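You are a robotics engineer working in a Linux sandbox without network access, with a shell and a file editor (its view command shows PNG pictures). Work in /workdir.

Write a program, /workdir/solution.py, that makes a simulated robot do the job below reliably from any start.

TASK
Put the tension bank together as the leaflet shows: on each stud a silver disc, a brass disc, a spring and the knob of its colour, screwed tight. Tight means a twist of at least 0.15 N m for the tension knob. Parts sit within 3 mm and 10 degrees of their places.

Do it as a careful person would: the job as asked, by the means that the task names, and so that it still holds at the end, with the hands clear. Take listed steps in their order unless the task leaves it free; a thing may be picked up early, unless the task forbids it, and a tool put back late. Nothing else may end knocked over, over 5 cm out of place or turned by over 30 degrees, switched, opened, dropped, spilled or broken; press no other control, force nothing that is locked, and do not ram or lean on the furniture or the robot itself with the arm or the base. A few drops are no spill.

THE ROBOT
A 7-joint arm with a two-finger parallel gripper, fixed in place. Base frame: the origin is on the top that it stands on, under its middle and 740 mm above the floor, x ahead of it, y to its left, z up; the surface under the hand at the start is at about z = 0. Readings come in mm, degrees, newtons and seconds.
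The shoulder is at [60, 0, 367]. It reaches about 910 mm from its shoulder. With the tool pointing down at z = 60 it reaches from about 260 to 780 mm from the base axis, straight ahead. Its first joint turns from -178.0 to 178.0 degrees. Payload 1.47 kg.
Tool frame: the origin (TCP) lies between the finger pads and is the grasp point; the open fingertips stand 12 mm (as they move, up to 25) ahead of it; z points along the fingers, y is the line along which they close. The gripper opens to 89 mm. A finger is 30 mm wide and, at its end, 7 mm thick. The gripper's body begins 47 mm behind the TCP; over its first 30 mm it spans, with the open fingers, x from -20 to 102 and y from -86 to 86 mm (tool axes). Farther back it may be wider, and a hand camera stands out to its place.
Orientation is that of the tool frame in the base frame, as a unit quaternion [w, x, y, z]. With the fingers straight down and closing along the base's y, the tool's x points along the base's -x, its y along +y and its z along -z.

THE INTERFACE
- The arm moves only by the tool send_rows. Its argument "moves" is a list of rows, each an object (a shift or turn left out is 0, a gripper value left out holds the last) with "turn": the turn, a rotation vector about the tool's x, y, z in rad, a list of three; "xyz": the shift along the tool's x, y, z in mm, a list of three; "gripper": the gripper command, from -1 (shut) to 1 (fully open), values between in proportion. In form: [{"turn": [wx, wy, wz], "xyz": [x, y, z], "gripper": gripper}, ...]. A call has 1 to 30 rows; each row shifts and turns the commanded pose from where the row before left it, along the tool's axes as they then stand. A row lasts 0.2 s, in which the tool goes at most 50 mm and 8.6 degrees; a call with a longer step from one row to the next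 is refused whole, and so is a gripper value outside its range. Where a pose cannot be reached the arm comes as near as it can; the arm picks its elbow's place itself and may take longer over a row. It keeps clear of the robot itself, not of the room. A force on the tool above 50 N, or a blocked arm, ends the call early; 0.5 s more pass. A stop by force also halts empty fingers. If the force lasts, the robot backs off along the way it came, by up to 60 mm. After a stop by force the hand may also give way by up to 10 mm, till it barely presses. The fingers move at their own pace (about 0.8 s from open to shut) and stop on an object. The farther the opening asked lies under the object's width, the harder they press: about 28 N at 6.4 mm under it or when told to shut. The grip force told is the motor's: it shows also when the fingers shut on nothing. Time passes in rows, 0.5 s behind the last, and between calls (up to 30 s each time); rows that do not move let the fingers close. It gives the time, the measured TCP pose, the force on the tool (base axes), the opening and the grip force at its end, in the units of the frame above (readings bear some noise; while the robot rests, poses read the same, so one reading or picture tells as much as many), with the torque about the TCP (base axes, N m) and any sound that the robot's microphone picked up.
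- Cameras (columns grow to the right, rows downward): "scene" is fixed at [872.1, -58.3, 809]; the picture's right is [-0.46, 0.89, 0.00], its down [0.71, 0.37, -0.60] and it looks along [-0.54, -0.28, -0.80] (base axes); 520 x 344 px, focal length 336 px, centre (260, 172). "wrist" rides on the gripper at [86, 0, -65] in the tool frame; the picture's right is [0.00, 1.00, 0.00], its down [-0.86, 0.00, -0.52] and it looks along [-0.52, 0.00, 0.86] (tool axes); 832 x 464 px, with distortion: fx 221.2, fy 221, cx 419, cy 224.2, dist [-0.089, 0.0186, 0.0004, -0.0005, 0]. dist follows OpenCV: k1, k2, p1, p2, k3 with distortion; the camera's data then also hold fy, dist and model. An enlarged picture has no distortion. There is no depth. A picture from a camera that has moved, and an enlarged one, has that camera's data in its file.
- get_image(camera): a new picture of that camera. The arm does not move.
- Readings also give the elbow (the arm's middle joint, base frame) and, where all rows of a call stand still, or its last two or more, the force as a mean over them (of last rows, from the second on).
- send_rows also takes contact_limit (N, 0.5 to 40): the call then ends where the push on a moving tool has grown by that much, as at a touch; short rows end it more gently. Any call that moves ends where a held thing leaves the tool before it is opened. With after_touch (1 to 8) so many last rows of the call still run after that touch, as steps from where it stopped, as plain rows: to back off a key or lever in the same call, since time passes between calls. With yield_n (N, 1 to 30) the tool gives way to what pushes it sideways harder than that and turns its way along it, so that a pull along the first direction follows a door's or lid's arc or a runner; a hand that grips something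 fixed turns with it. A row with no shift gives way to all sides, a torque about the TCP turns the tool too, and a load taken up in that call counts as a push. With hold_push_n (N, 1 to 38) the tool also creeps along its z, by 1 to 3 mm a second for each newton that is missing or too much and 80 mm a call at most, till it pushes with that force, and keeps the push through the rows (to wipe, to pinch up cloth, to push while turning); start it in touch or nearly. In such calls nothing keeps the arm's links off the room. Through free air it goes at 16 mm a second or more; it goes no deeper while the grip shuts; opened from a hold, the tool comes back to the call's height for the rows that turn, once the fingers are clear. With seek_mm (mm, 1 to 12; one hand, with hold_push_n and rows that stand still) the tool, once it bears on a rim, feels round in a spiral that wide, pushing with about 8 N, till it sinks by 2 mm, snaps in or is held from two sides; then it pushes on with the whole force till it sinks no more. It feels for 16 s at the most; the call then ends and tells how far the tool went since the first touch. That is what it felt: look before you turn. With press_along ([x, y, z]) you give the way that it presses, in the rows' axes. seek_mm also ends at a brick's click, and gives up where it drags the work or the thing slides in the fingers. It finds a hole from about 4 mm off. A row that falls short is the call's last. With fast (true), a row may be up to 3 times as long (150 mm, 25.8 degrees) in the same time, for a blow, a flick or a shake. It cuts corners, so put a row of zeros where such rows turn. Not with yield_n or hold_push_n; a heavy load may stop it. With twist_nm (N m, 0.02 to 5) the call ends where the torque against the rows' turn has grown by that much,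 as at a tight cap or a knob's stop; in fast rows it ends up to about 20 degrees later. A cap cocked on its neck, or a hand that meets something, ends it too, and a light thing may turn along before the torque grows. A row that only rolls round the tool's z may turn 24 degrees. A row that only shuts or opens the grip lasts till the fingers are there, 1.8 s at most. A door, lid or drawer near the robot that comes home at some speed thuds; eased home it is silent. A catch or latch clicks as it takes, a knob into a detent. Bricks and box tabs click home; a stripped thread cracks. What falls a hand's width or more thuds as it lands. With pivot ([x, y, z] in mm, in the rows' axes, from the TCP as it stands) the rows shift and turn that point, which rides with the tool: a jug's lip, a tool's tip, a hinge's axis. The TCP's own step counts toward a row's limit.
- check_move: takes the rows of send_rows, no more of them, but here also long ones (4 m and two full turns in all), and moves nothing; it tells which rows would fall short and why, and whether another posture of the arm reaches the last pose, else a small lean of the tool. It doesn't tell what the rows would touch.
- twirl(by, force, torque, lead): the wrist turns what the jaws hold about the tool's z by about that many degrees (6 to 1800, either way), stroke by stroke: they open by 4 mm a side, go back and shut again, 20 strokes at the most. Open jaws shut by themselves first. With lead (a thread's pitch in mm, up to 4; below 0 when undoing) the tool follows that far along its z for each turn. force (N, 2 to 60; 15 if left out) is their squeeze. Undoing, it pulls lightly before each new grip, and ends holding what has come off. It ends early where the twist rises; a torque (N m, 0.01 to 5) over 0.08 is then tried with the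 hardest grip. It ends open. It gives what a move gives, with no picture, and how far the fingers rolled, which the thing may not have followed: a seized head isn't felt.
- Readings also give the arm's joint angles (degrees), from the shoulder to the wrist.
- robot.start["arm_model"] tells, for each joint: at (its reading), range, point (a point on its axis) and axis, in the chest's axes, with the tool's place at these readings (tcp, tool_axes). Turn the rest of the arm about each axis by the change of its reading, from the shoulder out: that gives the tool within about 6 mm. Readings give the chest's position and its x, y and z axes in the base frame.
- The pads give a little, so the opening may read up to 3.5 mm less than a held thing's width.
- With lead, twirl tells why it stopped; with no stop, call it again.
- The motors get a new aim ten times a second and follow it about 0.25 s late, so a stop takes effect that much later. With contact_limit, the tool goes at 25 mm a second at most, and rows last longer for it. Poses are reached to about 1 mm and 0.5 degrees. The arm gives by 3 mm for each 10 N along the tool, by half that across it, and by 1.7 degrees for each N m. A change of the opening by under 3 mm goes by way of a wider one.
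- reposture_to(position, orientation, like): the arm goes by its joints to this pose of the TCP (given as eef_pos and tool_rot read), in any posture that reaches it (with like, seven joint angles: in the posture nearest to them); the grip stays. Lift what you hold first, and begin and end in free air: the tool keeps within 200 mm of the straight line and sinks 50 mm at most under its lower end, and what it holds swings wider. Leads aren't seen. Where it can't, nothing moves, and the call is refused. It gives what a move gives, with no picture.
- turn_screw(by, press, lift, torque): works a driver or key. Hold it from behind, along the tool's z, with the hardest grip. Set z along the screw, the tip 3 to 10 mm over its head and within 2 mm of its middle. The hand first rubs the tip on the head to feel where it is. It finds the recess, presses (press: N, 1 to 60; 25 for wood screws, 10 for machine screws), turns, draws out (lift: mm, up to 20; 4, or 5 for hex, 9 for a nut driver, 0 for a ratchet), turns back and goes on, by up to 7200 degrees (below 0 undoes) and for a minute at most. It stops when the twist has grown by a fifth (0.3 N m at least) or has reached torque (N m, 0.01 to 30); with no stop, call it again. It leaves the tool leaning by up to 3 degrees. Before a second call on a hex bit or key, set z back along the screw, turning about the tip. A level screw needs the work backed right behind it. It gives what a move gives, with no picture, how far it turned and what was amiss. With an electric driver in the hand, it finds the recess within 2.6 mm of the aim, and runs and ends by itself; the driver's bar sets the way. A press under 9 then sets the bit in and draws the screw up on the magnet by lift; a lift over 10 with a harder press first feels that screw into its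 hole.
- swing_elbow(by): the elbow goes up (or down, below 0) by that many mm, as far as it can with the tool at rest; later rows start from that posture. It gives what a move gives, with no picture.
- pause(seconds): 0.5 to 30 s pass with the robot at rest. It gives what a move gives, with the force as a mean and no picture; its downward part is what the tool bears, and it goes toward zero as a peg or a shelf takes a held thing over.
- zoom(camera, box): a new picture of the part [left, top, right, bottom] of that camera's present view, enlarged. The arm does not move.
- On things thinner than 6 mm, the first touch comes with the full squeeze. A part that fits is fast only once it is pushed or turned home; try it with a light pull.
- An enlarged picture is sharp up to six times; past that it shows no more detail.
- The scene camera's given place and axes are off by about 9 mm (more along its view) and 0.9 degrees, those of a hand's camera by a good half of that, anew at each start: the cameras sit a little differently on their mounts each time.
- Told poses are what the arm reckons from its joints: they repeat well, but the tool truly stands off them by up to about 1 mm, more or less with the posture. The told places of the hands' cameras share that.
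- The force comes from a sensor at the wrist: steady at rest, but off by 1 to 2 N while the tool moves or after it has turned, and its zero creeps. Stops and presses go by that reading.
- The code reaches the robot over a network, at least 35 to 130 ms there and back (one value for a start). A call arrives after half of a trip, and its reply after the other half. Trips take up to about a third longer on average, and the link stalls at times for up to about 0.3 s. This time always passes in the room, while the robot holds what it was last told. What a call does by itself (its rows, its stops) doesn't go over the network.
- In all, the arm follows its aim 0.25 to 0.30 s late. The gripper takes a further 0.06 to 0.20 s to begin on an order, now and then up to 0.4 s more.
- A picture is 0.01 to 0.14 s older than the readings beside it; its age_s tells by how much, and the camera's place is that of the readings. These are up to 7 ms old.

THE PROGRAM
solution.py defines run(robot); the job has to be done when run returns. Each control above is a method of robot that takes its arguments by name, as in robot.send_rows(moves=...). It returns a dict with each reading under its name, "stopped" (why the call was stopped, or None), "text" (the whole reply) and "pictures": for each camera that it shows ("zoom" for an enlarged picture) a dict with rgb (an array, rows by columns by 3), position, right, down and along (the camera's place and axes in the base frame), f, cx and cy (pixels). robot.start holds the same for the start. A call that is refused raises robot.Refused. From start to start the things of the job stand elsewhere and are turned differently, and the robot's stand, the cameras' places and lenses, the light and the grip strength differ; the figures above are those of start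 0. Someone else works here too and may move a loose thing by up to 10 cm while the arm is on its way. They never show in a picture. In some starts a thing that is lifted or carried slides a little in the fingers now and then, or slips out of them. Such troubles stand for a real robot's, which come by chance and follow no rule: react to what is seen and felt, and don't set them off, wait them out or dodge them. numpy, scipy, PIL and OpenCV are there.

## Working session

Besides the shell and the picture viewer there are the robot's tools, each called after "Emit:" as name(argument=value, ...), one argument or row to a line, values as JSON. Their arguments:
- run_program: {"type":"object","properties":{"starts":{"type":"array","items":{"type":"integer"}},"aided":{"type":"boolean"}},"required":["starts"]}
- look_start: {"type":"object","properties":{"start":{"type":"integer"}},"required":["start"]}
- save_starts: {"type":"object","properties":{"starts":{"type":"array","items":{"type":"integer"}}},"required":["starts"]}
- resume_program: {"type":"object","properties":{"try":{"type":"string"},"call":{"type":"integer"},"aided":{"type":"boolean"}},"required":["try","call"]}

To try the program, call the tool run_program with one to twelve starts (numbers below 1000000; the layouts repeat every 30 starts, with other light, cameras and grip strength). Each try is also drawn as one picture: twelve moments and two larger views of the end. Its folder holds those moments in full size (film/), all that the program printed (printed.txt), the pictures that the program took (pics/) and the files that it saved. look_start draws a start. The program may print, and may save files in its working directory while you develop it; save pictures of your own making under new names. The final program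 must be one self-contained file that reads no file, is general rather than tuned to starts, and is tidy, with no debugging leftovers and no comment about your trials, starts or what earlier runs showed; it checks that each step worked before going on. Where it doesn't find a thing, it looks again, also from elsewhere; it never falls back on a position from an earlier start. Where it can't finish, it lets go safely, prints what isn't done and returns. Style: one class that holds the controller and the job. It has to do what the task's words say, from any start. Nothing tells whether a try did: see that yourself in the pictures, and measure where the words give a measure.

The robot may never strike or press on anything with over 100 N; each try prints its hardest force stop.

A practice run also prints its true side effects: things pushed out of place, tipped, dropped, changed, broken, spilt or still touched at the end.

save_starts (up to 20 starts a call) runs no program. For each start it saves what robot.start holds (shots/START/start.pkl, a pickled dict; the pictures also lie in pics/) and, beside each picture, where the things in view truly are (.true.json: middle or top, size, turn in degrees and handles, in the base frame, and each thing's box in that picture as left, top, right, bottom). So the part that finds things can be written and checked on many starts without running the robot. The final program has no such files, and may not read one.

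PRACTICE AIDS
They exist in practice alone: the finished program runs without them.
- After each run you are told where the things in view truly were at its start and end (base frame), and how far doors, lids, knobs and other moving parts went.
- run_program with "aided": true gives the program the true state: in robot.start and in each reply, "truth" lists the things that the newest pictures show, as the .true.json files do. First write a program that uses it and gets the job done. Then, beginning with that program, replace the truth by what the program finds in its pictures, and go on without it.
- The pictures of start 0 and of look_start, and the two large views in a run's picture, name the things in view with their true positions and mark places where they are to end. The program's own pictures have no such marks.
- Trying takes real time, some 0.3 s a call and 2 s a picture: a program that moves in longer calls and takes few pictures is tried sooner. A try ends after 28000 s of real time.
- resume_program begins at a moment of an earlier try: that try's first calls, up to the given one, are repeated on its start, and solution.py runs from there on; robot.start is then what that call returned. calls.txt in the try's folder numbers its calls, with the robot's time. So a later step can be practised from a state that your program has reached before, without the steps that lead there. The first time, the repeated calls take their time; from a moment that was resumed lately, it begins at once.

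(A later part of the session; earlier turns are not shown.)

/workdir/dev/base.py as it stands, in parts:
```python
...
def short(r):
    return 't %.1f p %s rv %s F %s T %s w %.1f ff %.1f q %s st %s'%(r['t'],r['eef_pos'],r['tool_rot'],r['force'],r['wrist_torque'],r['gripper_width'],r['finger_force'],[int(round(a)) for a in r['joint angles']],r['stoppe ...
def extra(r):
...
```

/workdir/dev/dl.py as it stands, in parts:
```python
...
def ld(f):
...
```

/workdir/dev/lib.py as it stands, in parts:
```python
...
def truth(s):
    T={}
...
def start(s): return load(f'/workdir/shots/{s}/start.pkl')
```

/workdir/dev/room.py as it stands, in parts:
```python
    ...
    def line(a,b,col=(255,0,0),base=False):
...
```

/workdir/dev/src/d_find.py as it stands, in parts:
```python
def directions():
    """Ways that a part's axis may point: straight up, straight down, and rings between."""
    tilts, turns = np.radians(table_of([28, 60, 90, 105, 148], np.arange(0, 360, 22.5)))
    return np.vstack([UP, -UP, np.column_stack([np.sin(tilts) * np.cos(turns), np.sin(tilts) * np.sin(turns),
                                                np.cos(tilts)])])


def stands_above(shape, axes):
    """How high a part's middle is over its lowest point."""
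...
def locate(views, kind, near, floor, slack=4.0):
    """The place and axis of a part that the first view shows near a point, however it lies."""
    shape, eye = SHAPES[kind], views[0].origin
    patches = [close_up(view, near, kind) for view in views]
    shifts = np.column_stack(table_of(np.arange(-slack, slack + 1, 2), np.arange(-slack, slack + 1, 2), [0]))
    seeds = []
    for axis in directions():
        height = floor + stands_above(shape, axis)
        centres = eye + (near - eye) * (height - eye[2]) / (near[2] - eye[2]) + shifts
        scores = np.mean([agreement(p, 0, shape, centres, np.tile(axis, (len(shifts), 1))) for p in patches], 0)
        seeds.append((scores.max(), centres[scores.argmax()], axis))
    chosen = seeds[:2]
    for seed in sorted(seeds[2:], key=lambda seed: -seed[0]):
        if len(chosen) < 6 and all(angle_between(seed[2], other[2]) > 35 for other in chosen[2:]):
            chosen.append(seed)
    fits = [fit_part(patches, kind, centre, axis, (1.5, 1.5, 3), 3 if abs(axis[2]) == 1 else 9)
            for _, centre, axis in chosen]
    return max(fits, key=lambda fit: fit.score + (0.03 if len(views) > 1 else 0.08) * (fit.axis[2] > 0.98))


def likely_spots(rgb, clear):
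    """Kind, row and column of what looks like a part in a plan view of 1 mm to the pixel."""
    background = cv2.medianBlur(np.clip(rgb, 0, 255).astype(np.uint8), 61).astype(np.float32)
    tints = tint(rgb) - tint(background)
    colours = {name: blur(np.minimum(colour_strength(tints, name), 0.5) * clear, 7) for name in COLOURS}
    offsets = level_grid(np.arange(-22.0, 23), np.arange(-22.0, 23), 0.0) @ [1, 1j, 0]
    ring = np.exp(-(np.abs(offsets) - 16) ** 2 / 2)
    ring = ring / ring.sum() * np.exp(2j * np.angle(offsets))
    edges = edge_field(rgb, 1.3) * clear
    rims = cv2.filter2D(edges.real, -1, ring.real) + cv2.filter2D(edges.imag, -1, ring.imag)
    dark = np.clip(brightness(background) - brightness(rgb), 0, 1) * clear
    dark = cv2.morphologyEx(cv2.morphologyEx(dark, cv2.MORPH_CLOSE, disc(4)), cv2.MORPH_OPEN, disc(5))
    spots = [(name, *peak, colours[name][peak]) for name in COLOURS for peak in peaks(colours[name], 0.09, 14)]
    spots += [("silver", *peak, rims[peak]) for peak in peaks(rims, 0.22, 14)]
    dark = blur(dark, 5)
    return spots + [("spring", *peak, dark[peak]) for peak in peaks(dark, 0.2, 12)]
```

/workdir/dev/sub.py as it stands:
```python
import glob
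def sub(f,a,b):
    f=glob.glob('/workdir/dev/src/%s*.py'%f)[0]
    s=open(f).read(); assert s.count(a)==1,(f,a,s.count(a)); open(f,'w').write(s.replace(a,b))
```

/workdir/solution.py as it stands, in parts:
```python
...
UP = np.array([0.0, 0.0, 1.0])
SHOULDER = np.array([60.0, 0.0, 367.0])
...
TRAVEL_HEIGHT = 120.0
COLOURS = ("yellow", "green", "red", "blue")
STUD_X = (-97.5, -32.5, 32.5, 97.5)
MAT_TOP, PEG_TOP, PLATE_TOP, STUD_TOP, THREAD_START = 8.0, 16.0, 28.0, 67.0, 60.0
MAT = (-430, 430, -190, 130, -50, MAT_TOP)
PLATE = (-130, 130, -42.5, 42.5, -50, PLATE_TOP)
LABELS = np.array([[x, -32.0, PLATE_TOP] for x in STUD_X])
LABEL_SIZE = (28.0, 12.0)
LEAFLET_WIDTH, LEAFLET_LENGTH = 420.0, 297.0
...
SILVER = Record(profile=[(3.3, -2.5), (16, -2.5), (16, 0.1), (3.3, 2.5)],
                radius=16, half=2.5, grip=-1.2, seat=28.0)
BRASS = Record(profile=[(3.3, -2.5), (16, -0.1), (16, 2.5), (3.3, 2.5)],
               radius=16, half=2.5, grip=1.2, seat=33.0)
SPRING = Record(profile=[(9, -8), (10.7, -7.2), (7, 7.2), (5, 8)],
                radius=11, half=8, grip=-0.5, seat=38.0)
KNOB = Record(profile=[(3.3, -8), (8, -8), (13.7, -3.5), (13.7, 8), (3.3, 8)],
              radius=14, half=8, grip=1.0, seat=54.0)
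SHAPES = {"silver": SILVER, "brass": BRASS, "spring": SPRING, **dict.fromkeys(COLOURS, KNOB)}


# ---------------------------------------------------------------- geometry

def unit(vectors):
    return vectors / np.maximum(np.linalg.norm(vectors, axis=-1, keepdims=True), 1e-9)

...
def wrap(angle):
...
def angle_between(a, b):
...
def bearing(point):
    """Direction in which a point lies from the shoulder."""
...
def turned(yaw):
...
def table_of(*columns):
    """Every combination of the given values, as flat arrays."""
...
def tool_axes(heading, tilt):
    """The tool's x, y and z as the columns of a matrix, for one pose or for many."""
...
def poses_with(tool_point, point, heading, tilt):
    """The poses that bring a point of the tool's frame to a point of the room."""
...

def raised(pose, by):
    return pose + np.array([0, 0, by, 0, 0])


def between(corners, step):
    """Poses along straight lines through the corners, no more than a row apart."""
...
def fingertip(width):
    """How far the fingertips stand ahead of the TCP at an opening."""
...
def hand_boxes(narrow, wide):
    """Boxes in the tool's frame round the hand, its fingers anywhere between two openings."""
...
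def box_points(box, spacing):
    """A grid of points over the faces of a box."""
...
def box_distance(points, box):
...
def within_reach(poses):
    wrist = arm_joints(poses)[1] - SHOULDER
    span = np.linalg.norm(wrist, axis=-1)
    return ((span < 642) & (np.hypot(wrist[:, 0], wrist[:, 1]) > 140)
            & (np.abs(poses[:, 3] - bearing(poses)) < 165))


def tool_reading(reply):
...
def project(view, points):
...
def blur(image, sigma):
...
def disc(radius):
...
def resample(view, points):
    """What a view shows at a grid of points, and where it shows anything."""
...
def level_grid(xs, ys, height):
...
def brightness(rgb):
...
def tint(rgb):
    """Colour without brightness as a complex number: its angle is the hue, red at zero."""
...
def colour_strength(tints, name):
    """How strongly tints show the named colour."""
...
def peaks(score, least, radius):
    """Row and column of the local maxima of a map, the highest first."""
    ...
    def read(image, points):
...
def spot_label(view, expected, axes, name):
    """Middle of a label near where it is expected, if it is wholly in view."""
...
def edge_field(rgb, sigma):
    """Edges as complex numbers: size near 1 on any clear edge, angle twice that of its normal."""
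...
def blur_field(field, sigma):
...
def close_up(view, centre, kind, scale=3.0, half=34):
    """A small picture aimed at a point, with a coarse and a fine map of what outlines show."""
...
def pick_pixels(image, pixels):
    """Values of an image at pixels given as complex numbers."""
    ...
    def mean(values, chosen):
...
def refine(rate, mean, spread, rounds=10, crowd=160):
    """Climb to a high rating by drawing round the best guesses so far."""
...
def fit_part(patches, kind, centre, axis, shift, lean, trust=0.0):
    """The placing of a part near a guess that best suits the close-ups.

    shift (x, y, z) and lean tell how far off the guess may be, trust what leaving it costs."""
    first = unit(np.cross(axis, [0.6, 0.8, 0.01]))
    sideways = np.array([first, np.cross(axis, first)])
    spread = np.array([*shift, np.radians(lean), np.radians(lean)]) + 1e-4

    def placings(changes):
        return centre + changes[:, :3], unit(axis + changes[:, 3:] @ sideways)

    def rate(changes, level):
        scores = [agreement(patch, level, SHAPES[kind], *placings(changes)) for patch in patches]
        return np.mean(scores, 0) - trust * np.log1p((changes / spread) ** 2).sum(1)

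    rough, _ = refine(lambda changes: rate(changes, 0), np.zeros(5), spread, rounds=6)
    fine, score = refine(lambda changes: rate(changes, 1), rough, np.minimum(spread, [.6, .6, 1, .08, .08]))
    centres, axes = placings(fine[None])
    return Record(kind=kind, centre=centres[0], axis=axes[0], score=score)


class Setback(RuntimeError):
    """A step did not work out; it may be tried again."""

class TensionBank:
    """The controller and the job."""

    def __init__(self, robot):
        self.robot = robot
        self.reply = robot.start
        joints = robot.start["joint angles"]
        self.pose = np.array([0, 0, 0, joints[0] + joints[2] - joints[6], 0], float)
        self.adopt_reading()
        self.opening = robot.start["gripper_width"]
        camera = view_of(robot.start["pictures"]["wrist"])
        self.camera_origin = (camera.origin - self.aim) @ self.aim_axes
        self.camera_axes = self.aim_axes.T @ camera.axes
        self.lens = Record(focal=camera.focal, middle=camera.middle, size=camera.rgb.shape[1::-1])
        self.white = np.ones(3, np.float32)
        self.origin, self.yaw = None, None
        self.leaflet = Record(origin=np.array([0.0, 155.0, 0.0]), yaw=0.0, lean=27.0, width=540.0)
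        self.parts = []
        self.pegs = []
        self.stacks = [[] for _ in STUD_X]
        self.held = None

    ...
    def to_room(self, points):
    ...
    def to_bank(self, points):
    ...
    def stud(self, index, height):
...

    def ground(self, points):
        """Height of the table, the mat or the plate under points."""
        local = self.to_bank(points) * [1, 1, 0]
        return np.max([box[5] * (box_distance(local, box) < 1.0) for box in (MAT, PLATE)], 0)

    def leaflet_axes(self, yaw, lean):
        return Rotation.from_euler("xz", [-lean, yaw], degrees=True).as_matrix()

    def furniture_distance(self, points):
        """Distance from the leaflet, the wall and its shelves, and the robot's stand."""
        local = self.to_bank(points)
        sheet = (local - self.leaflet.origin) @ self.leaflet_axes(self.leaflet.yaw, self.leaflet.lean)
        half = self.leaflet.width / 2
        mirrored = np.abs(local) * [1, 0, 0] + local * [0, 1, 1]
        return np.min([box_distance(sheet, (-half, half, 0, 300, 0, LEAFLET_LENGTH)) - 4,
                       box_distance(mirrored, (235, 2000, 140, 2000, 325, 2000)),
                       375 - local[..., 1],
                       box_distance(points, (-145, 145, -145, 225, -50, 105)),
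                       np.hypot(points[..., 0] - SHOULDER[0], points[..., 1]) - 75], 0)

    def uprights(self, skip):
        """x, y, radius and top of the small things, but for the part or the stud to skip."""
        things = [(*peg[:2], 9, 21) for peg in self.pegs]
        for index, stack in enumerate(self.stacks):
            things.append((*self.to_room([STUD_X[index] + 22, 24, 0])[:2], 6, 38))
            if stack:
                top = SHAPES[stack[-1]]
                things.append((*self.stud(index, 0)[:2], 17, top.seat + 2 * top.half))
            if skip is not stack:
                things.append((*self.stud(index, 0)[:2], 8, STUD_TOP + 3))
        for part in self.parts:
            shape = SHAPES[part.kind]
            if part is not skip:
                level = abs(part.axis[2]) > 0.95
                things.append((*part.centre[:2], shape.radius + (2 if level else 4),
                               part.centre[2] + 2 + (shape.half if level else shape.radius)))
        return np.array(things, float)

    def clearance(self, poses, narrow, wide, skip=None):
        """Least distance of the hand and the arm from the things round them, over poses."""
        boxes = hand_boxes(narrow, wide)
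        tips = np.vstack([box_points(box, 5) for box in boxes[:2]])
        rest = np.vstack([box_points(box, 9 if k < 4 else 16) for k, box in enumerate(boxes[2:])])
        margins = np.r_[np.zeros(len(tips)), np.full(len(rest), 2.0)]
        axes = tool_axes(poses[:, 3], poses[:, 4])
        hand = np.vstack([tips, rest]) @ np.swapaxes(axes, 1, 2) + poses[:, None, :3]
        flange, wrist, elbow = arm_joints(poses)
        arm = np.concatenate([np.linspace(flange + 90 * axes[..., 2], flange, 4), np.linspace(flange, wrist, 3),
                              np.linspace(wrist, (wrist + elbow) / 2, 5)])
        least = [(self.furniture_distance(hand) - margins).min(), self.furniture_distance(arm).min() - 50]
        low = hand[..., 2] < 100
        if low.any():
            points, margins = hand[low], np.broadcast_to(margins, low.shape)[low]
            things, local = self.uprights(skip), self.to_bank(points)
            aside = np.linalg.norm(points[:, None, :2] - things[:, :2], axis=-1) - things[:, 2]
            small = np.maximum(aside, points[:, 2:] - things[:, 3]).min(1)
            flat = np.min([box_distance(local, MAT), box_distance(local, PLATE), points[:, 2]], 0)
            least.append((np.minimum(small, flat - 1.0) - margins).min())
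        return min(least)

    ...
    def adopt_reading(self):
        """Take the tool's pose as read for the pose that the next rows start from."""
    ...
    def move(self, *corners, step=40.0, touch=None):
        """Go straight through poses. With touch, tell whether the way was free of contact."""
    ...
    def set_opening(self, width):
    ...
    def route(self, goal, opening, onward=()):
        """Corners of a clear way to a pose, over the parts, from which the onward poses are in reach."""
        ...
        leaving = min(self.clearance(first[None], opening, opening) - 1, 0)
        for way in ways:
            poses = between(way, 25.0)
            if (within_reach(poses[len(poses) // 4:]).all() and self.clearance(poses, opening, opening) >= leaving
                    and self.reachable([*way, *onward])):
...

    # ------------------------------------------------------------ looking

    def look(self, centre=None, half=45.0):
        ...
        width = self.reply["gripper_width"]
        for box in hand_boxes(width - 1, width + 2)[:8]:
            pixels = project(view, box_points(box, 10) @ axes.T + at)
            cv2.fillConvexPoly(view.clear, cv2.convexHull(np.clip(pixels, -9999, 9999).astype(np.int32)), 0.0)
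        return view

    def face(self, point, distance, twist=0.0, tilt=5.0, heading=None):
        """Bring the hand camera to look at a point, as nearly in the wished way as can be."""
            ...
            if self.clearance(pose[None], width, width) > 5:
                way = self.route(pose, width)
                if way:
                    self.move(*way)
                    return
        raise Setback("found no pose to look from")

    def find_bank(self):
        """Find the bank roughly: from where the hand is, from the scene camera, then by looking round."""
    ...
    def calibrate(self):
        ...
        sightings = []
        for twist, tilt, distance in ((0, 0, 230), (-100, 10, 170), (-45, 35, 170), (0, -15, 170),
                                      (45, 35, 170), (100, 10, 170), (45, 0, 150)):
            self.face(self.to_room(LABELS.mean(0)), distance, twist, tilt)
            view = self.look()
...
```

```bash
cd /workdir; python3 - <<'EOF'
exec(open('dev/sub.py').read())
sub('a_geom','''LABELS = np''','''PEGS = np.array([[x, y, 0.0] for x in (-260, -195, 195, 260) for y in (20, 85)])
LABELS = np''')
sub('a_geom',"np.hypot(wrist[:, 0], wrist[:, 1]) > 140","np.hypot(wrist[:, 0], wrist[:, 1]) > 130")
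sub('e_class',"        self.pegs = []\n","")
sub('e_class',"for peg in self.pegs]","for peg in self.to_room(PEGS)]")
sub('e_class',"np.hypot(points[..., 0] - SHOULDER[0], points[..., 1]) - 75], 0)",
 "np.maximum(np.hypot(points[..., 0] - SHOULDER[0], points[..., 1]) - 75, points[..., 2] - 400)], 0)")
sub('e_class',"self.furniture_distance(arm).min() - 50]","self.furniture_distance(arm).min() - 48]")
sub('e_class','''    def ground(self, points):
        """Height of the table, the mat or the plate under points."""
        local = self.to_bank(points) * [1, 1, 0]
        return np.max([box[5] * (box_distance(local, box) < 1.0) for box in (MAT, PLATE)], 0)
''','''    def ground(self, points):
        """Height of the table, the mat or the plate under points."""
        local = self.to_bank(points) * [1, 1, 0]
        return np.max([box[5] * (box_distance(local, box) < 1.0) for box in (MAT, PLATE)], 0)

    def support(self, kind, point):
        """Height of what a part at this point would rest on."""
        on_peg = np.linalg.norm((self.to_bank(point) - PEGS)[:, :2], axis=1).min() < 9
        return PEG_TOP if on_peg and kind in DISCS else float(self.ground(point))
''')
sub('a_geom','''SHAPES = {''','''DISCS = ("silver", "brass")
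SHAPES = {''')
sub('e_class','''                way = self.route(pose, width)
                if way:
                    self.move(*way)
                    return''','''                way = self.route(pose, width)
                if way:
                    return self.travel(way)''')
sub('e_class','''    # ------------------------------------------------------------ looking
''','''    def travel(self, way):
        """Follow a route, and keep the elbow up so that the arm does not wind itself sideways."""
        self.move(*way)
        if abs(self.reply["joint angles"][2]) > 20:
            self.reply = self.robot.swing_elbow(by=300)
            self.move(self.pose)

    # ------------------------------------------------------------ looking
''')
sub('e_class','''        for twist, tilt, distance in ((0, 0, 230), (-100, 10, 170), (-45, 35, 170), (0, -15, 170),
                                      (45, 35, 170), (100, 10, 170), (45, 0, 150)):
            self.face(self.to_room(LABELS.mean(0)), distance, twist, tilt)''','''        for x, twist, tilt, distance in ((0, 0, 0, 240), (-110, -100, 5, 170), (110, -60, 5, 170), (0, 0, 25, 170),
                                         (0, 0, -20, 170), (-110, 60, 5, 170), (110, 100, 5, 170)):
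            self.face(self.to_room(LABELS.mean(0) + [x, 0, 0]), distance, twist, tilt)''')
sub('d_find','''def directions():
    """Ways that a part's axis may point: straight up, straight down, and rings between."""
    tilts, turns = np.radians(table_of([28, 60, 90, 105, 148], np.arange(0, 360, 22.5)))''','''def directions(kind):
    """Ways that a resting part's axis may point: straight up, straight down, and rings between."""
    leans = [22, 158] if kind in DISCS else [28, 60, 90, 105, 148]
    tilts, turns = np.radians(table_of(leans, np.arange(0, 360, 22.5)))''')
sub('d_find',"in directions():","in directions(kind):")
s=open('dev/src/d_find.py').read()
s=s[:s.index('def likely_spots')]+'''def likely_spots(rgb, clear):
    """Kind and pixel of what looks like a part in a plan view of 1 mm to the pixel."""
    tints = tint(rgb)
    spots = []
    for name in COLOURS:
        strength = np.clip(colour_strength(tints, name) - 0.13, 0, 0.25) * clear
        spots += [(name, peak) for peak in peaks(blur(strength, 7), 0.06, 14)]
    offsets = level_grid(np.arange(-22.0, 23), np.arange(-22.0, 23), 0.0) @ [1, 1j, 0]
    ring = np.exp(-(np.abs(offsets) - SILVER.radius) ** 2 / 2)
    ring = ring / ring.sum() * np.exp(2j * np.angle(offsets))
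    edges = edge_field(rgb, 1.3) * clear
    rims = cv2.filter2D(edges.real, -1, ring.real) + cv2.filter2D(edges.imag, -1, ring.imag)
    spots += [("silver", peak) for peak in peaks(rims, 0.26, 14)]
    background = cv2.medianBlur(np.clip(rgb.mean(-1), 0, 255).astype(np.uint8), 61)
    dark = np.clip(np.log(background + 6.0) - brightness(rgb), 0, 1) * clear * (np.abs(tints) < 0.35)
    dark = cv2.morphologyEx(cv2.morphologyEx(dark, cv2.MORPH_CLOSE, disc(4)), cv2.MORPH_OPEN, disc(5))
    return spots + [("spring", peak) for peak in peaks(blur(dark, 5), 0.4, 12)]


def masked(view, outlines):
    """The view without what lies within the given sets of points."""
    clear = view.clear.copy()
    for points in outlines:
        if ((points - view.origin) @ view.axes)[:, 2].min() > 5:
            pixels = np.clip(project(view, points), -9999, 9999).round().astype(np.int32)
            cv2.fillConvexPoly(clear, cv2.convexHull(pixels), 0.0)
    return Record(**{**vars(view), "clear": clear})


'''
open('dev/src/d_find.py','w').write(s)
sub('e_class','''        for box in hand_boxes(width - 1, width + 2)[:8]:
            pixels = project(view, box_points(box, 10) @ axes.T + at)
            cv2.fillConvexPoly(view.clear, cv2.convexHull(np.clip(pixels, -9999, 9999).astype(np.int32)), 0.0)
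        return view
''','''        return masked(view, [box_points(box, 10) @ axes.T + at for box in hand_boxes(width - 1, width + 2)[:7]])
''')
sub('a_geom','''radius=16, half=2.5, grip=-1.2, seat=28.0)''','''radius=16, half=2.5, grip=-1.0, seat=28.0, least_score=0.4)''')
sub('a_geom','''radius=16, half=2.5, grip=1.2, seat=33.0)''','''radius=16, half=2.5, grip=1.0, seat=33.0, least_score=0.5)''')
sub('a_geom','''radius=11, half=8, grip=-0.5, seat=38.0)''','''radius=11, half=8, grip=-0.5, seat=38.0, least_score=0.45)''')
sub('a_geom','''radius=14, half=8, grip=1.0, seat=54.0)''','''radius=14, half=8, grip=2.0, seat=54.0, least_score=0.45)''')
EOF
cat > dev/src/f_job.py <<'EOF'

    def measure_leaflet(self):
        """Narrow the room kept free for the leaflet to where its edges are seen."""
        self.face(self.to_room([0, 220, 120]), 380, tilt=50, heading=self.yaw + 90)
        view = self.look()
        fine = edge_field(view.rgb, 1.0) * view.clear
        share = (np.arange(30) + 0.5) / 30
        corners = np.array([[-1, 0, 0], [1, 0, 0], [1, 0, 1], [-1, 0, 1]]) * [LEAFLET_WIDTH / 2, 0, LEAFLET_LENGTH]
        sides = np.roll(corners, -1, 0) - corners
        border = (corners[:, None] + share[:, None] * sides[:, None]).reshape(-1, 3)
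        ahead = border + np.repeat(unit(sides), len(share), 0)

        def rate(guesses, edges):
            axes = np.swapaxes(self.leaflet_axes(guesses[:, 2], guesses[:, 3]), 1, 2)
            origins = (guesses[:, :3] * [1, 1, 0])[:, None]
            pixels, ends = (project(view, self.to_room(p @ axes + origins)) @ [1, 1j] for p in (border, ahead))
            normals = 1j * (ends - pixels) / np.abs(ends - pixels)
            return (pick_pixels(edges, pixels) * np.conj(normals) ** 2).real.mean(1)

        rough = blur_field(fine, 2.5)
        guesses = np.column_stack(table_of(np.arange(-70, 71, 6), np.arange(150, 176, 5), np.arange(-4, 5, 2), [27]))
        fits = [refine(lambda g: rate(g, fine), guess, (3, 3, 1, 1))
                for guess in guesses[np.argsort(-rate(guesses, rough))[:8]]]
        (x, y, yaw, lean), score = max(fits, key=lambda fit: fit[1])
        self.leaflet_score = score
        if score > 0.4:
            self.leaflet = Record(origin=np.array([x, y, 0]), yaw=yaw, lean=lean, width=LEAFLET_WIDTH + 8)

    def identify(self, views, kind, near):
        """The part that the views show near a point, if any; brass and yellow look alike from afar."""
        kinds = ("brass", "yellow") if kind in ("brass", "yellow") else (kind,)
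        part = max((locate(views, k, near, self.support(k, near)) for k in kinds), key=lambda fit: fit.score)
        return part if part.score > SHAPES[part.kind].least_score else None

    def notice(self, view):
        """Add the loose parts that a view shows to those known."""
        hidden = [LABELS[k] + box_points((-17, 17, -9, 9, 0, 1), 40) for k in range(len(LABELS))]
        for x, stack in zip(STUD_X, self.stacks):
            if stack:
                top = SHAPES[stack[-1]].seat + 2 * SHAPES[stack[-1]].half
                hidden.append(box_points((x - 17, x + 17, -17, 17, PLATE_TOP, top + 2), 60))
        grid = self.to_room(level_grid(np.arange(-470.0, 470), np.arange(-390.0, 340), 17.0))
        rgb, clear = resample(masked(view, map(self.to_room, hidden)), grid)
        inside = cv2.erode(clear.astype(np.uint8), disc(6)) > 0
        for kind, pixel in likely_spots(rgb, clear):
            point = grid[pixel]
            sight = np.linspace(point, view.origin, 40)[:-2]
            if (inside[pixel] and unit(view.origin - point)[2] > 0.62 and self.furniture_distance(sight).min() > 4
                    and not self.parts_near(point, 17)):
                part = self.identify([view], kind, point)
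                if part and not self.parts_near(part.centre, 15):
                    self.parts.append(part)

    def parts_near(self, point, distance):
        return [part for part in self.parts if np.linalg.norm((part.centre - point)[:2]) < distance]

    def forget(self, part):
        self.parts = [other for other in self.parts if other is not part]

    def scan(self, point, distance=300, twist=0.0):
        try:
            self.face(point * [1, 1, 0] + 10 * UP, distance, twist, tilt=10)
        except Setback:
            return
        self.notice(self.look())

    def survey(self):
        for x, y in ((-260, 110), (0, 20), (260, 110), (250, -190), (0, -190), (-250, -190)):
            self.scan(self.to_room([x, y, 0]))

    def choose(self, kind):
        """The best known part of a kind; where none is known, look closer and from other sides."""
        places = [self.to_room([x, y, 0]) for y in (0, -200, 180) for x in (0, -180, 180, 340, -340)]
        while True:
            for wanted in (kind, {"brass": "yellow", "yellow": "brass"}.get(kind)):
                fitting = [part for part in self.parts if part.kind == wanted and (wanted == kind or not part.sure)]
                if fitting:
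                    return max(fitting, key=lambda part: part.score - 0.1 * part.tries + 0.1 * part.axis[2])
            if not places:
                raise Missing(f"found no loose {NAMES[kind]}")
            self.scan(places.pop(0), 220, twist=40 * (len(places) % 3 - 1))

    def examine(self, part):
        """Look at a part from above and bring what is known of it up to date; return that view."""
        self.face(part.centre, 175)
        view = self.look(part.centre, 60)
        seen = self.identify([view], part.kind, part.centre)
        if seen is None:
            self.forget(part)
            self.notice(view)
            self.scan(part.centre, 260)
            raise Setback(f"a {NAMES[part.kind]} is not where it was")
        part.kind, part.centre, part.axis, part.sure = seen.kind, seen.centre, seen.axis, True
        self.notice(view)
        self.settle(part, 12.0)
        return view

    def settle(self, part, doubt):
        """Stand a nearly level part level on its support, if that is within doubt of its measured height."""
        if abs(part.axis[2]) > np.cos(np.radians(11)):
            part.axis = UP * np.sign(part.axis[2])
            height = self.support(part.kind, part.centre) + SHAPES[part.kind].half
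            if abs(height - part.centre[2]) < doubt:
                part.centre = np.array([*part.centre[:2], height])
                return True
        return False

    # ------------------------------------------------------------ picking up

    def grasps(self, part, favour):
        """Ways to take a part as (pose, opening), the best first; favour is a pose to stay like."""
        shape, side = SHAPES[part.kind], bearing(part.centre)
        if abs(part.axis[2]) > 0.98:
            twists = np.append(np.arange(-150, 151, 15), favour[3] - side)
        else:
            across = np.degrees(np.arctan2(part.axis[1], part.axis[0])) - side
            twists = np.append(wrap(across + np.add.outer([0, 180], [0, -7, 7])), favour[3] - side)
        twists, tilts, shifts, depths = table_of(twists, np.arange(-35, 66, 5), [0, -5, 5, -8, 8, -11, 11],
                                                 [7, 6, 4.5, 3, 2, 1])
        axes, tip = tool_axes(side + twists, tilts), fingertip(2 * shape.radius)
        poses = poses_with(np.column_stack([shifts, 0 * shifts, tip - depths]),
                           part.centre + shape.grip * part.axis, side + twists, tilts)
        edge = np.column_stack(table_of([-15, 0, 15], np.outer([-1, 1], shape.radius + np.array([0, 15])), [tip]))
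        edge = edge @ np.swapaxes(axes, 1, 2) + poses[:, None, :3]
        held_axes = part.axis @ axes
        usable = (within_reach(poses) & (np.min(edge[..., 2] - self.ground(edge), 1) > 1.2)
                  & (np.abs(held_axes[:, 1]) < 0.16))
        cost = (((tilts - 3) / 22) ** 2 + ((upright_tilt(held_axes) - 3) / 25) ** 2
                + (twists / 90) ** 2 * (1 + (tilts / 20) ** 2) + (shifts / 10) ** 2 + 0.15 * (7 - depths) ** 2
                + (held_axes[:, 1] / 0.1) ** 2 + 1.5 * (np.abs(poses - favour)[:, 3:].max(1) > 1))
        chosen = np.flatnonzero(usable)[np.argsort(cost[usable])][:1200]
        for spare, margin, count in ((18, 4.0, 12), (18, 0.0, 40), (10, 0.0, 1200)):
            for pose in poses[chosen[:count]]:
                width = 2 * shape.radius
                if (self.clearance(pose[None], width, width + spare + 2 * margin, part) >= 0
                        and self.clearance(np.linspace(pose, raised(pose, 90), 5), width, width + spare, part) >= 0):
                    yield pose, width + spare

    def approach(self, part):
        """Choose a grasp and wait just over it; tell whether that took a move."""
        for _, (pose, opening) in zip(range(25), self.grasps(part, self.pose)):
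            over = raised(pose, 38)
            if np.linalg.norm((over - self.pose)[:3]) < 12 and np.abs(over - self.pose)[3:].max() < 1:
                return pose, opening, False
            way = self.route(over, opening, [pose])
            if way:
                self.set_opening(opening)
                self.travel(way)
                return pose, opening, True
        raise Setback(f"found no way to take a {NAMES[part.kind]}")

    def pick(self, kind):
        part = self.choose(kind)
        part.tries += 1
        from_above = self.examine(part)
        if part.kind != kind:
            raise Setback(f"what looked like a {NAMES[kind]} is a {NAMES[part.kind]}")
        pose, opening, moved = self.approach(part)
        for _ in range(4):
            view = self.look(part.centre, 40)
            seen = locate([view, from_above], kind, part.centre, self.support(kind, part.centre), slack=6)
            if seen.score < SHAPES[kind].least_score:
                raise Setback(f"a {NAMES[kind]} has moved")
            part.centre, part.axis = seen.centre, seen.axis
            if self.settle(part, 5.0):
                seen = fit_part([close_up(view, part.centre, kind)], kind, part.centre, part.axis, (1.5, 1.5, 0), 0)
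                part.centre = seen.centre
            pose, opening, moved = self.approach(part)
            if not moved:
                break
        if opening != self.opening:
            self.set_opening(opening)
        self.move(raised(pose, 24))
        if not self.move(pose, step=2.5, touch=4) and self.pose[2] > pose[2] + 2.5:
            raise Setback(f"a finger touched something on the way down to a {NAMES[kind]}")
        width = self.set_opening(0)
        at, axes = tool_reading(self.reply)
        if not 2 * SHAPES[kind].radius - (8 if kind == "spring" else 3) < width < 2 * SHAPES[kind].radius + 2:
            self.set_opening(opening)
            raise Setback(f"the fingers did not close across a {NAMES[kind]}")
        self.forget(part)
        self.held = Record(kind=kind, width=width, centre=(part.centre - at) @ axes * [1, 0, 1],
                           axis=unit(part.axis @ axes * [1, 0, 1]))
        self.move(raised(self.pose, 8), step=4)

    # ------------------------------------------------------------ putting down

    def check_hold(self):
        if self.reply["gripper_width"] < self.held.width - 6:
            raise Setback(f"a {NAMES[self.held.kind]} slipped out")

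    def study_hold(self, view):
        """Measure how the part lies in the fingers."""
        held, (at, axes) = self.held, view.tool
        patch = close_up(view, at + axes @ held.centre, held.kind)
        patch.origin, patch.axes = (patch.origin - at) @ axes, axes.T @ patch.axes
        fits = [fit_part([patch], held.kind, held.centre, held.axis, (0.8, 0.5, 0.6), 2, trust=0.01)]
        for slide, swing in zip(*table_of([0, 4], [-50, -25, 0, 25, 50])):
            axis = Rotation.from_euler("y", swing, degrees=True).apply(held.axis)
            fits.append(fit_part([patch], held.kind, held.centre - slide * UP @ axes, axis, (2.5, 0.5, 2.5), 8))
            fits[-1].score -= 0.06
        best = max(fits, key=lambda fit: fit.score)
        self.hold_fits = fits
        if best.score < SHAPES[held.kind].least_score - 0.12:
            raise Setback(f"cannot see how a {NAMES[held.kind]} lies in the fingers")
        held.centre, held.axis = best.centre, best.axis

    def stud_shift(self, view, index):
        """How far a stud stands from its reckoned place as seen from this posture, by the nearest label."""
        for k in np.argsort(np.abs(np.arange(len(LABELS)) - index)):
            expected = self.to_room(LABELS[k])
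            seen = spot_label(view, expected, turned(self.yaw), COLOURS[k])
            if seen is not None and np.linalg.norm(seen - expected) < 3:
                return seen - expected
        return np.zeros(3)

    def over_stud(self, index, foot, heading, tilt):
        """The pose in which the held part's foot is at a height on a stud's line."""
        middle = self.stud(index, foot + SHAPES[self.held.kind].half)
        return poses_with(self.held.centre, middle, [heading], [tilt])[0]

    def release_height(self, index, heading, tilt):
        """The lowest that the held part can be brought on a stud with room to open the fingers."""
        held = self.held
        lowest = THREAD_START + 1 if held.kind in COLOURS else SHAPES[held.kind].seat + 1.5
        for foot in np.arange(lowest, THREAD_START + 2.1, 1.0):
            pose = self.over_stud(index, foot, heading, tilt)
            if self.clearance(pose[None], held.width, held.width + 14, self.stacks[index]) >= 0:
                return foot
        return None

    def carry_to_stud(self, index):
        """Hold the part upright over a stud; tell whether that can be done."""
        tilt, side = upright_tilt(self.held.axis), bearing(self.stud(index, 0))
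        if not -38 < tilt < 48:
            return False
        options = []
        for twist in np.arange(-90, 91, 15.0):
            foot = self.release_height(index, side + twist, tilt)
            if foot is not None:
                options.append((foot / 3 + (twist / 60) ** 2 * (1 + (tilt / 15) ** 2), side + twist, foot))
        for _, heading, foot in sorted(options):
            way = self.route(self.over_stud(index, 105, heading, tilt), self.held.width,
                             [self.over_stud(index, foot, heading, tilt)])
            if way:
                self.travel(way)
                return True
        return False

    def thread_on(self, index):
        """Lower the held part on to a stud and let go; tell whether it could be held upright there."""
        for attempt in range(5):
            if attempt == 0 or abs(upright_tilt(self.held.axis) - self.pose[4]) > 6:
                if not self.carry_to_stud(index):
                    return False
            self.check_hold()
            view = self.look(self.stud(index, 60), 62)
            self.study_hold(view)
            heading, tilt = self.pose[3], upright_tilt(self.held.axis)
            if abs(tilt - self.pose[4]) > 6:
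                continue
            tilt = self.pose[4] if abs(tilt - self.pose[4]) < 2.5 else tilt
            foot = self.release_height(index, heading, tilt) or THREAD_START + 1
            self.shift = np.r_[self.stud_shift(view, index), 0, 0]
            goal = self.over_stud(index, foot, heading, tilt) + self.shift
            self.move(raised(goal, STUD_TOP + 5 - foot), step=20)
            self.check_hold()
            if (self.move(raised(goal, THREAD_START + 2 - foot), step=1.5, touch=3.5)
                    or self.pose[2] - goal[2] + foot < THREAD_START + 3):
                self.move(goal, step=3, touch=5)
                self.check_hold()
                self.set_opening(self.held.width + 14)
                self.held = None
                self.move(raised(goal, 105 - foot))
                return True
            self.move(raised(goal, 105 - foot))
        raise Setback(f"a {NAMES[self.held.kind]} would not go on to its stud")

    def set_down(self):
        """Stand the held part on a free piece of the mat, as nearly upright as the hand can turn it."""
        held, shape = self.held, SHAPES[self.held.kind]
        wish = upright_tilt(held.axis)
        xs, ys, twists, eased = table_of(np.arange(-360, 361, 30), [-150, -120, -90, 90], [0, -45, 45], [0, 3, 6, 10, 20, 40])
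        spots = self.to_room(np.column_stack([xs, ys, 0 * xs]))
        tilts = np.clip(wish, -44 + eased, 72 - eased)
        headings = bearing(spots) + twists
        spots[:, 2] = MAT_TOP + stands_above(shape, tool_axes(headings, tilts) @ held.axis)
        poses = poses_with(held.centre, spots, headings, tilts)
        things = self.uprights(None)
        room = (np.linalg.norm(spots[:, None, :2] - things[:, :2], axis=-1) - things[:, 2]).min(1)
        room = np.minimum(room, box_distance(self.to_bank(spots), PLATE))
        radius = np.linalg.norm((spots - SHOULDER)[:, :2], axis=1)
        cost = np.abs(tilts - wish) / 2 + np.abs(twists) / 30 + np.abs(radius - 520) / 80 - np.minimum(room, 70) / 12
        usable = within_reach(poses) & (room > 35) & (radius < 680)
        for pose in poses[usable][np.argsort(cost[usable])][:400]:
            drop = next((d for d in (0.5, 2, 4, 6) if self.clearance(raised(pose, d)[None], held.width, held.width + 14) >= 0), None)
            way = drop and self.route(raised(pose, 25), held.width, [pose])
            if way:
                self.travel(way)
                self.move(raised(pose, drop), step=2.5, touch=4)
                self.set_opening(held.width + 14)
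                at, axes = tool_reading(self.reply)
                self.held = None
                self.move(raised(self.pose, 50), step=15)
                self.scan(at + axes @ held.centre, 200)
                return
        raise Setback(f"found no free place for a {NAMES[held.kind]}")

    def sits(self, view, kind, index, foot):
        """Whether a view shows a part level on a stud with its foot at a height."""
        centre = self.stud(index, foot + SHAPES[kind].half)
        seen = fit_part([close_up(view, centre, kind)], kind, centre, UP, (1, 1, 1), 2, trust=0.005)
        self.seat_fit = seen
        return (seen.score > SHAPES[kind].least_score - 0.08 and np.linalg.norm(seen.centre - centre) < 4
                and angle_between(seen.axis, UP) < 10)

    def confirm(self, kind, index, foot):
        """Check a part's place on a stud from where the hand is and, failing that, from other sides."""
        centre = self.stud(index, foot)
        for twist in (None, 50, -50):
            if twist is not None:
                self.face(centre, 170, twist, tilt=-15)
            if self.sits(self.look(centre, 40), kind, index, foot):
                return True
        return False

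    # ------------------------------------------------------------ the job

    def tighten(self, index):
        """Screw a knob down until it holds the twist asked for."""
        heading = bearing(self.stud(index, 0))
        grip = np.r_[self.stud(index, THREAD_START + 4 + fingertip(2 * KNOB.radius)), heading, 0]
        way = self.route(raised(grip, 40), 44, [grip])
        if way is None:
            raise Setback("found no way to a knob on its stud")
        self.set_opening(44)
        self.travel(way)
        grip[:3] += self.stud_shift(self.look(self.stud(index, 40), 62), index)
        if not self.move(grip, step=4, touch=5):
            raise Setback("a finger touched a knob on its stud")
        for _ in range(4):
            self.reply = self.robot.twirl(by=1200, force=15, torque=0.28, lead=1.0)
            self.adopt_reading()
            if self.reply["stopped"]:
                break
        twist = self.felt_twist(np.r_[grip[:2], self.pose[2], heading, 0])
        self.move(raised(self.pose, 45))
        if twist < 0.19 or not self.confirm(COLOURS[index], index, KNOB.seat):
            raise Setback(f"the {NAMES[COLOURS[index]]} is not tight yet")

    def felt_twist(self, pose):
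        """Grip a knob, turn it on little by little, and return the twist that it holds."""
        self.move(pose)
        self.set_opening(0)
        twists = [0.0]
        while len(twists) < 12 and np.mean(twists[-2:]) < 0.21:
            self.move(self.pose - [0, 0, 0, 2, 0])
            twists.append(self.reply["wrist_torque"][2])
        self.twists = twists
        self.set_opening(44)
        self.adopt_reading()
        return np.mean(twists[-2:])

    def recover(self):
        """After a setback: get clear, put down what is held, and look for what has fallen."""
        where = self.pose[:3]
        self.move(raised(self.pose, max(TRAVEL_HEIGHT - self.pose[2], 0)))
        if self.held and self.reply["gripper_width"] > self.held.width - 6:
            self.set_down()
        elif self.held:
            self.held = None
            self.set_opening(50)
            self.scan(where, 260)

    def attempt(self, step, *arguments, tries=10):
        """Repeat a step until it works; tell whether it did."""
        for _ in range(tries):
            try:
                if step(*arguments) is not False:
                    return True
            except (Setback, self.robot.Refused) as setback:
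                print(f"Setback: {setback}")
                if isinstance(setback, Missing):
                    return False
                try:
                    self.recover()
                except (Setback, self.robot.Refused) as further:
                    print(f"Setback: {further}")
        return False

    def mount(self, kind, index):
        """Bring one part on to a stud; a part that lay wrong is only stood up this time."""
        if not self.held:
            self.pick(kind)
        if not self.thread_on(index):
            self.set_down()
            return False
        if not self.confirm(kind, index, THREAD_START if kind in COLOURS else SHAPES[kind].seat):
            self.scan(self.stud(index, 0), 220)
            raise Setback(f"a {NAMES[kind]} is not on its stud")
        self.stacks[index].append(kind)
        return True

    def prepare(self):
        self.find_bank()
        self.calibrate()
        self.measure_leaflet()
        self.survey()

    def work(self):
        undone = []
        if not self.attempt(self.prepare, tries=3):
            print("Not done: the bank was not found, so nothing is assembled.")
            return
        for layer, name in enumerate(("silver", "brass", "spring", None)):
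            for index, colour in enumerate(COLOURS):
                kind = name or colour
                if len(self.stacks[index]) < layer or not self.attempt(self.mount, kind, index):
                    undone.append(f"no {NAMES[kind]} on the {colour} stud")
                elif kind in COLOURS and not self.attempt(self.tighten, index, tries=3):
                    undone.append(f"the {NAMES[kind]} is not tight")
        self.move(raised(self.pose, max(200 - self.pose[2], 0)))
        print("Not done: " + "; ".join(undone) if undone else "The tension bank is assembled and tight.")


def run(robot):
    TensionBank(robot).work()
EOF
python3 - <<'EOF'
exec(open('/workdir/dev/sub.py').read())
sub('a_geom','''

# ---------------------------------------------------------------- geometry
''','''NAMES = {"silver": "silver disc", "brass": "brass disc", "spring": "spring", **{c: f"{c} knob" for c in COLOURS}}


# ---------------------------------------------------------------- geometry
''')
sub('a_geom','''def raised(pose''','''def upright_tilt(held_axis):
    """The tilt at which a part stands upright, given its axis in the tool's frame."""
    return wrap(np.degrees(np.arctan2(held_axis[..., 0], -held_axis[..., 2])) - 14) + 14


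def raised(pose''')
sub('c_fit',"axis=axes[0], score=score)","axis=axes[0], score=score, sure=False, tries=0)")
sub('e_class','''class TensionBank:''','''class Missing(Setback):
    """A part is nowhere to be seen."""


class TensionBank:''')
sub('e_class','''Rotation.from_euler("xz", [-lean, yaw], degrees=True)''','''Rotation.from_euler("xz", np.stack([-lean, yaw], -1), degrees=True)''')
EOF
cat > dev/src/z_dev.py <<'EOF'


import pickle, time, traceback
np.set_printoptions(precision=2,suppress=True,linewidth=200)
def log(*a):
    with open('log.txt','a') as f: print(*a,file=f)
def J(a,n=1): return '['+' '.join('%.*f'%(n,v) for v in np.ravel(a))+']'
def P(p): return '%s %s ax%s s%.2f'%(p.kind,J(p.centre),J(p.axis,2),p.score if hasattr(p,'score') else 0)
class Spy:
    def __init__(s,r): s.r=r; s.start=r.start; s.truth=None; s.Refused=r.Refused; s.n=0
    def __getattr__(s,n):
        def f(**k):
            s.n+=1
            try: o=getattr(s.r,n)(**k)
            except Exception as e: log('REFUSED',n,e); raise
            if o.get('pictures'): s.truth=o.get('truth')
            if n=='check_move':
                if 'every row' not in o['text']: log('  check',o['text'][:160])
            elif 'eef_pos' in o:
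                x=' | '.join(l for l in o['text'].split('\n') if not l.startswith(('t:','eef_pos','tool_rot','force:','wrist_torque','gripper_width','finger_force','joint angles','elbow:','chest','joints allow','mean force')))
                log('  #%d %s t%.0f'%(s.n,n,o['t']),J(o['eef_pos']),'q',J(o['joint angles'],0),'w%.1f'%o['gripper_width'],'F',J(o['force']),x[:260])
            return o
        return f
class Dev(TensionBank):
    n=0
    def look(s,centre=None,half=45.):
        import sys
        v=super().look(centre,half); s.n+=1; tag=sys._getframe(1).f_code.co_name
        d=dict(vars(v)); d['rgb']=np.clip(v.rgb*s.white+.5,0,255).astype(np.uint8); d['clear']=v.clear.astype(bool)
        pickle.dump(dict(view=d,white=s.white,tag=tag,centre=centre,truth=s.robot.truth,origin=s.origin,yaw=s.yaw,pose=s.pose,q=s.reply['joint angles'],width=s.reply['gripper_width'],held=s.held and vars(s.held),stacks=s.stacks,parts=[vars(p) for p in s.parts],leaflet=vars(s.leaflet),call=s.robot.n,cam=(s.camera_origin,s.camera_axes)),open('v%03d.pkl'%s.n,'wb'))
        log(' pic',s.n,tag,J(s.pose,0))
        return v
    def calibrate(s): super().calibrate(); log('BANK',J(s.origin),'%.2f'%s.yaw,J(s.camera_origin),'%.2f'%s.misfit)
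    def measure_leaflet(s): super().measure_leaflet(); log('LEAF',vars(s.leaflet),s.leaflet_score)
    def survey(s):
        super().survey(); log('SURVEY',sorted(p.kind for p in s.parts))
        for p in s.parts: log('   ',P(p))
    def examine(s,p): v=super().examine(p); log('A',P(p)); return v
    def approach(s,p): r=super().approach(p); log('GRASP',P(p),J(r[0]),r[1:]); return r
    def mount(s,k,i): log('MOUNT',k,i); return super().mount(k,i)
    def set_down(s): log('SETDOWN',P(s.held)); return super().set_down()
    def study_hold(s,v):
        b=P(s.held)
        try: super().study_hold(v)
        finally: log('HOLD',b,'->',P(s.held),J([f.score for f in s.hold_fits],2))
    def stud_shift(s,v,i): r=super().stud_shift(v,i); log('SHIFT',J(r,2)); return r
    def sits(s,v,k,i,f): r=super().sits(v,k,i,f); log('SITS',r,k,J(s.seat_fit.centre-s.stud(i,f+SHAPES[k].half)),'%.0f %.2f'%(angle_between(s.seat_fit.axis,UP),s.seat_fit.score)); return r
    def felt_twist(s,p): r=super().felt_twist(p); log('TWIST',J(s.twists,2)); return r
    def recover(s): log('SETBACK',traceback.format_exc().strip().split('\n')[-1]); super().recover()
def run(robot):
    Dev(Spy(robot)).work()
EOF
cat > dev/mk.sh <<'EOF'
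cd /workdir; cat dev/src/{a_geom,b_pics,c_fit,d_find,e_class,f_job}.py ${1:+dev/src/$1.py} > solution.py; python3 -c "import solution"; python3 -m pyflakes solution.py 2>/dev/null; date
EOF
chmod +x dev/mk.sh; bash dev/mk.sh z_dev
cat > dev/t_survey.py <<'EOF'
exec(open('/workdir/dev/dl.py').read())
def one(r):
    s=int(r.split('start')[1]); D=[ld(f) for f in sorted(glob.glob(r+'/v*.pkl'))[:16]]
    c=TensionBank(Record(start=lib.start(s%30))); d=[d for d in D if d.tag in('leaf','measure_leaflet')][0]; c.origin,c.yaw=d.origin,d.yaw
    c.face=lambda *a,**k:None; c.look=lambda:d.view; c.measure_leaflet(); t=time.time()
    T={}
    for d in D:
        if d.tag=='scan':
            c.notice(d.view)
            for u in d.truth or lib.truth(s):
                if any(k in u['name'] for k in('disc','spring','knob')): T[tuple(u['centre'])]=u
    o='%d leaf %s %.1f %.1f sc %.2f  n=%d t%.0f'%(s,c.leaflet.origin,c.leaflet.yaw,c.leaflet.lean,c.leaflet_score,len(c.parts),time.time()-t)
    for k,u in T.items():
        p=c.parts_near(np.array(k),10)
        if not p: o+='\n   MISS %s %s'%(u['name'],k); continue
        p=p[0]; c.forget(p); e=p.centre-k
        if np.hypot(*e[:2])>3.5 or {'silver':'lower','brass':'upper','spring':'spring'}.get(p.kind,'knob') not in u['name']: o+='\n   off %s %s %s %s %.2f'%(u['name'],p.kind,e,p.axis,p.score)
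    for p in c.parts: o+='\n   FALSE %s %s %.2f'%(p.kind,c.to_bank(p.centre),p.score)
    return o
if __name__=='__main__':
    from multiprocessing import Pool
    cv2.setNumThreads(1)
    with Pool(2) as p: print('\n'.join(p.map(one,sorted(glob.glob(sys.argv[1])),1)))
EOF
export OMP_NUM_THREADS=1 OPENBLAS_NUM_THREADS=1; time python3 dev/t_survey.py 'runs/01[12]_*'
```

```text
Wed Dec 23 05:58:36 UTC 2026
29 leaf [ -6.23 163.29   0.  ] -0.9 28.2 sc 0.52  n=17 t13
   off upper tension disc brass [  7.36   1.74 -13.2 ] [0.07 0.1  0.99] 0.73
   MISS cone spring (62.0, 300.0, 16.0)
   off cone spring spring [  4.67  -4.1  -15.26] [ 0.48 -0.24 -0.84] 0.61
   off lower tension disc silver [  1.63  -4.49 -19.16] [ 0.33 -0.02  0.94] 0.76
   off upper tension disc brass [  9.73  -0.33 -16.18] [-0.05  0.03  1.  ] 0.69
   off cone spring spring [  1.21  -8.31 -23.04] [0.   0.19 0.98] 0.53
   off lower tension disc silver [ -2.03  -6.15 -25.03] [ 0.03 -0.22 -0.97] 0.74
   off upper tension disc yellow [-8.49  0.35  3.46] [ 0.76 -0.03  0.65] 0.62
   MISS cone spring (255.0, 170.0, 16.0)
   off tension knob yellow [ 4.09 -5.59 -7.72] [-0.02  0.02  1.  ] 0.71
   off tension knob green [ 2.92 -2.47 -5.61] [-0.02 -0.05  1.  ] 0.58
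   off tension knob blue [ 2.99 -3.4  -4.82] [-0.01 -0.    1.  ] 0.66
   FALSE silver [-443.76  -87.76   20.99] 0.62
   FALSE spring [-341.47  -43.23  -13.34] 0.68
   FALSE spring [-136.56 -176.55    1.13] 0.63
32 leaf [ -5.6 158.6   0. ] -0.4 28.6 sc 0.52  n=22 t15
   off lower tension disc silver [ -1.8   -4.   -16.18] [ 0.03 -0.19  0.98] 0.74
   MISS cone spring (432.0, -117.0, 16.0)
   off lower tension disc silver [ -3.65  -1.93 -15.71] [-0.02 -0.09  1.  ] 0.80
   off upper tension disc yellow [-6.15  7.69  4.87] [ 0.44 -0.67  0.6 ] 0.70
   off cone spring spring [-3.2   2.84 -4.29] [-0.07  0.04  1.  ] 0.66
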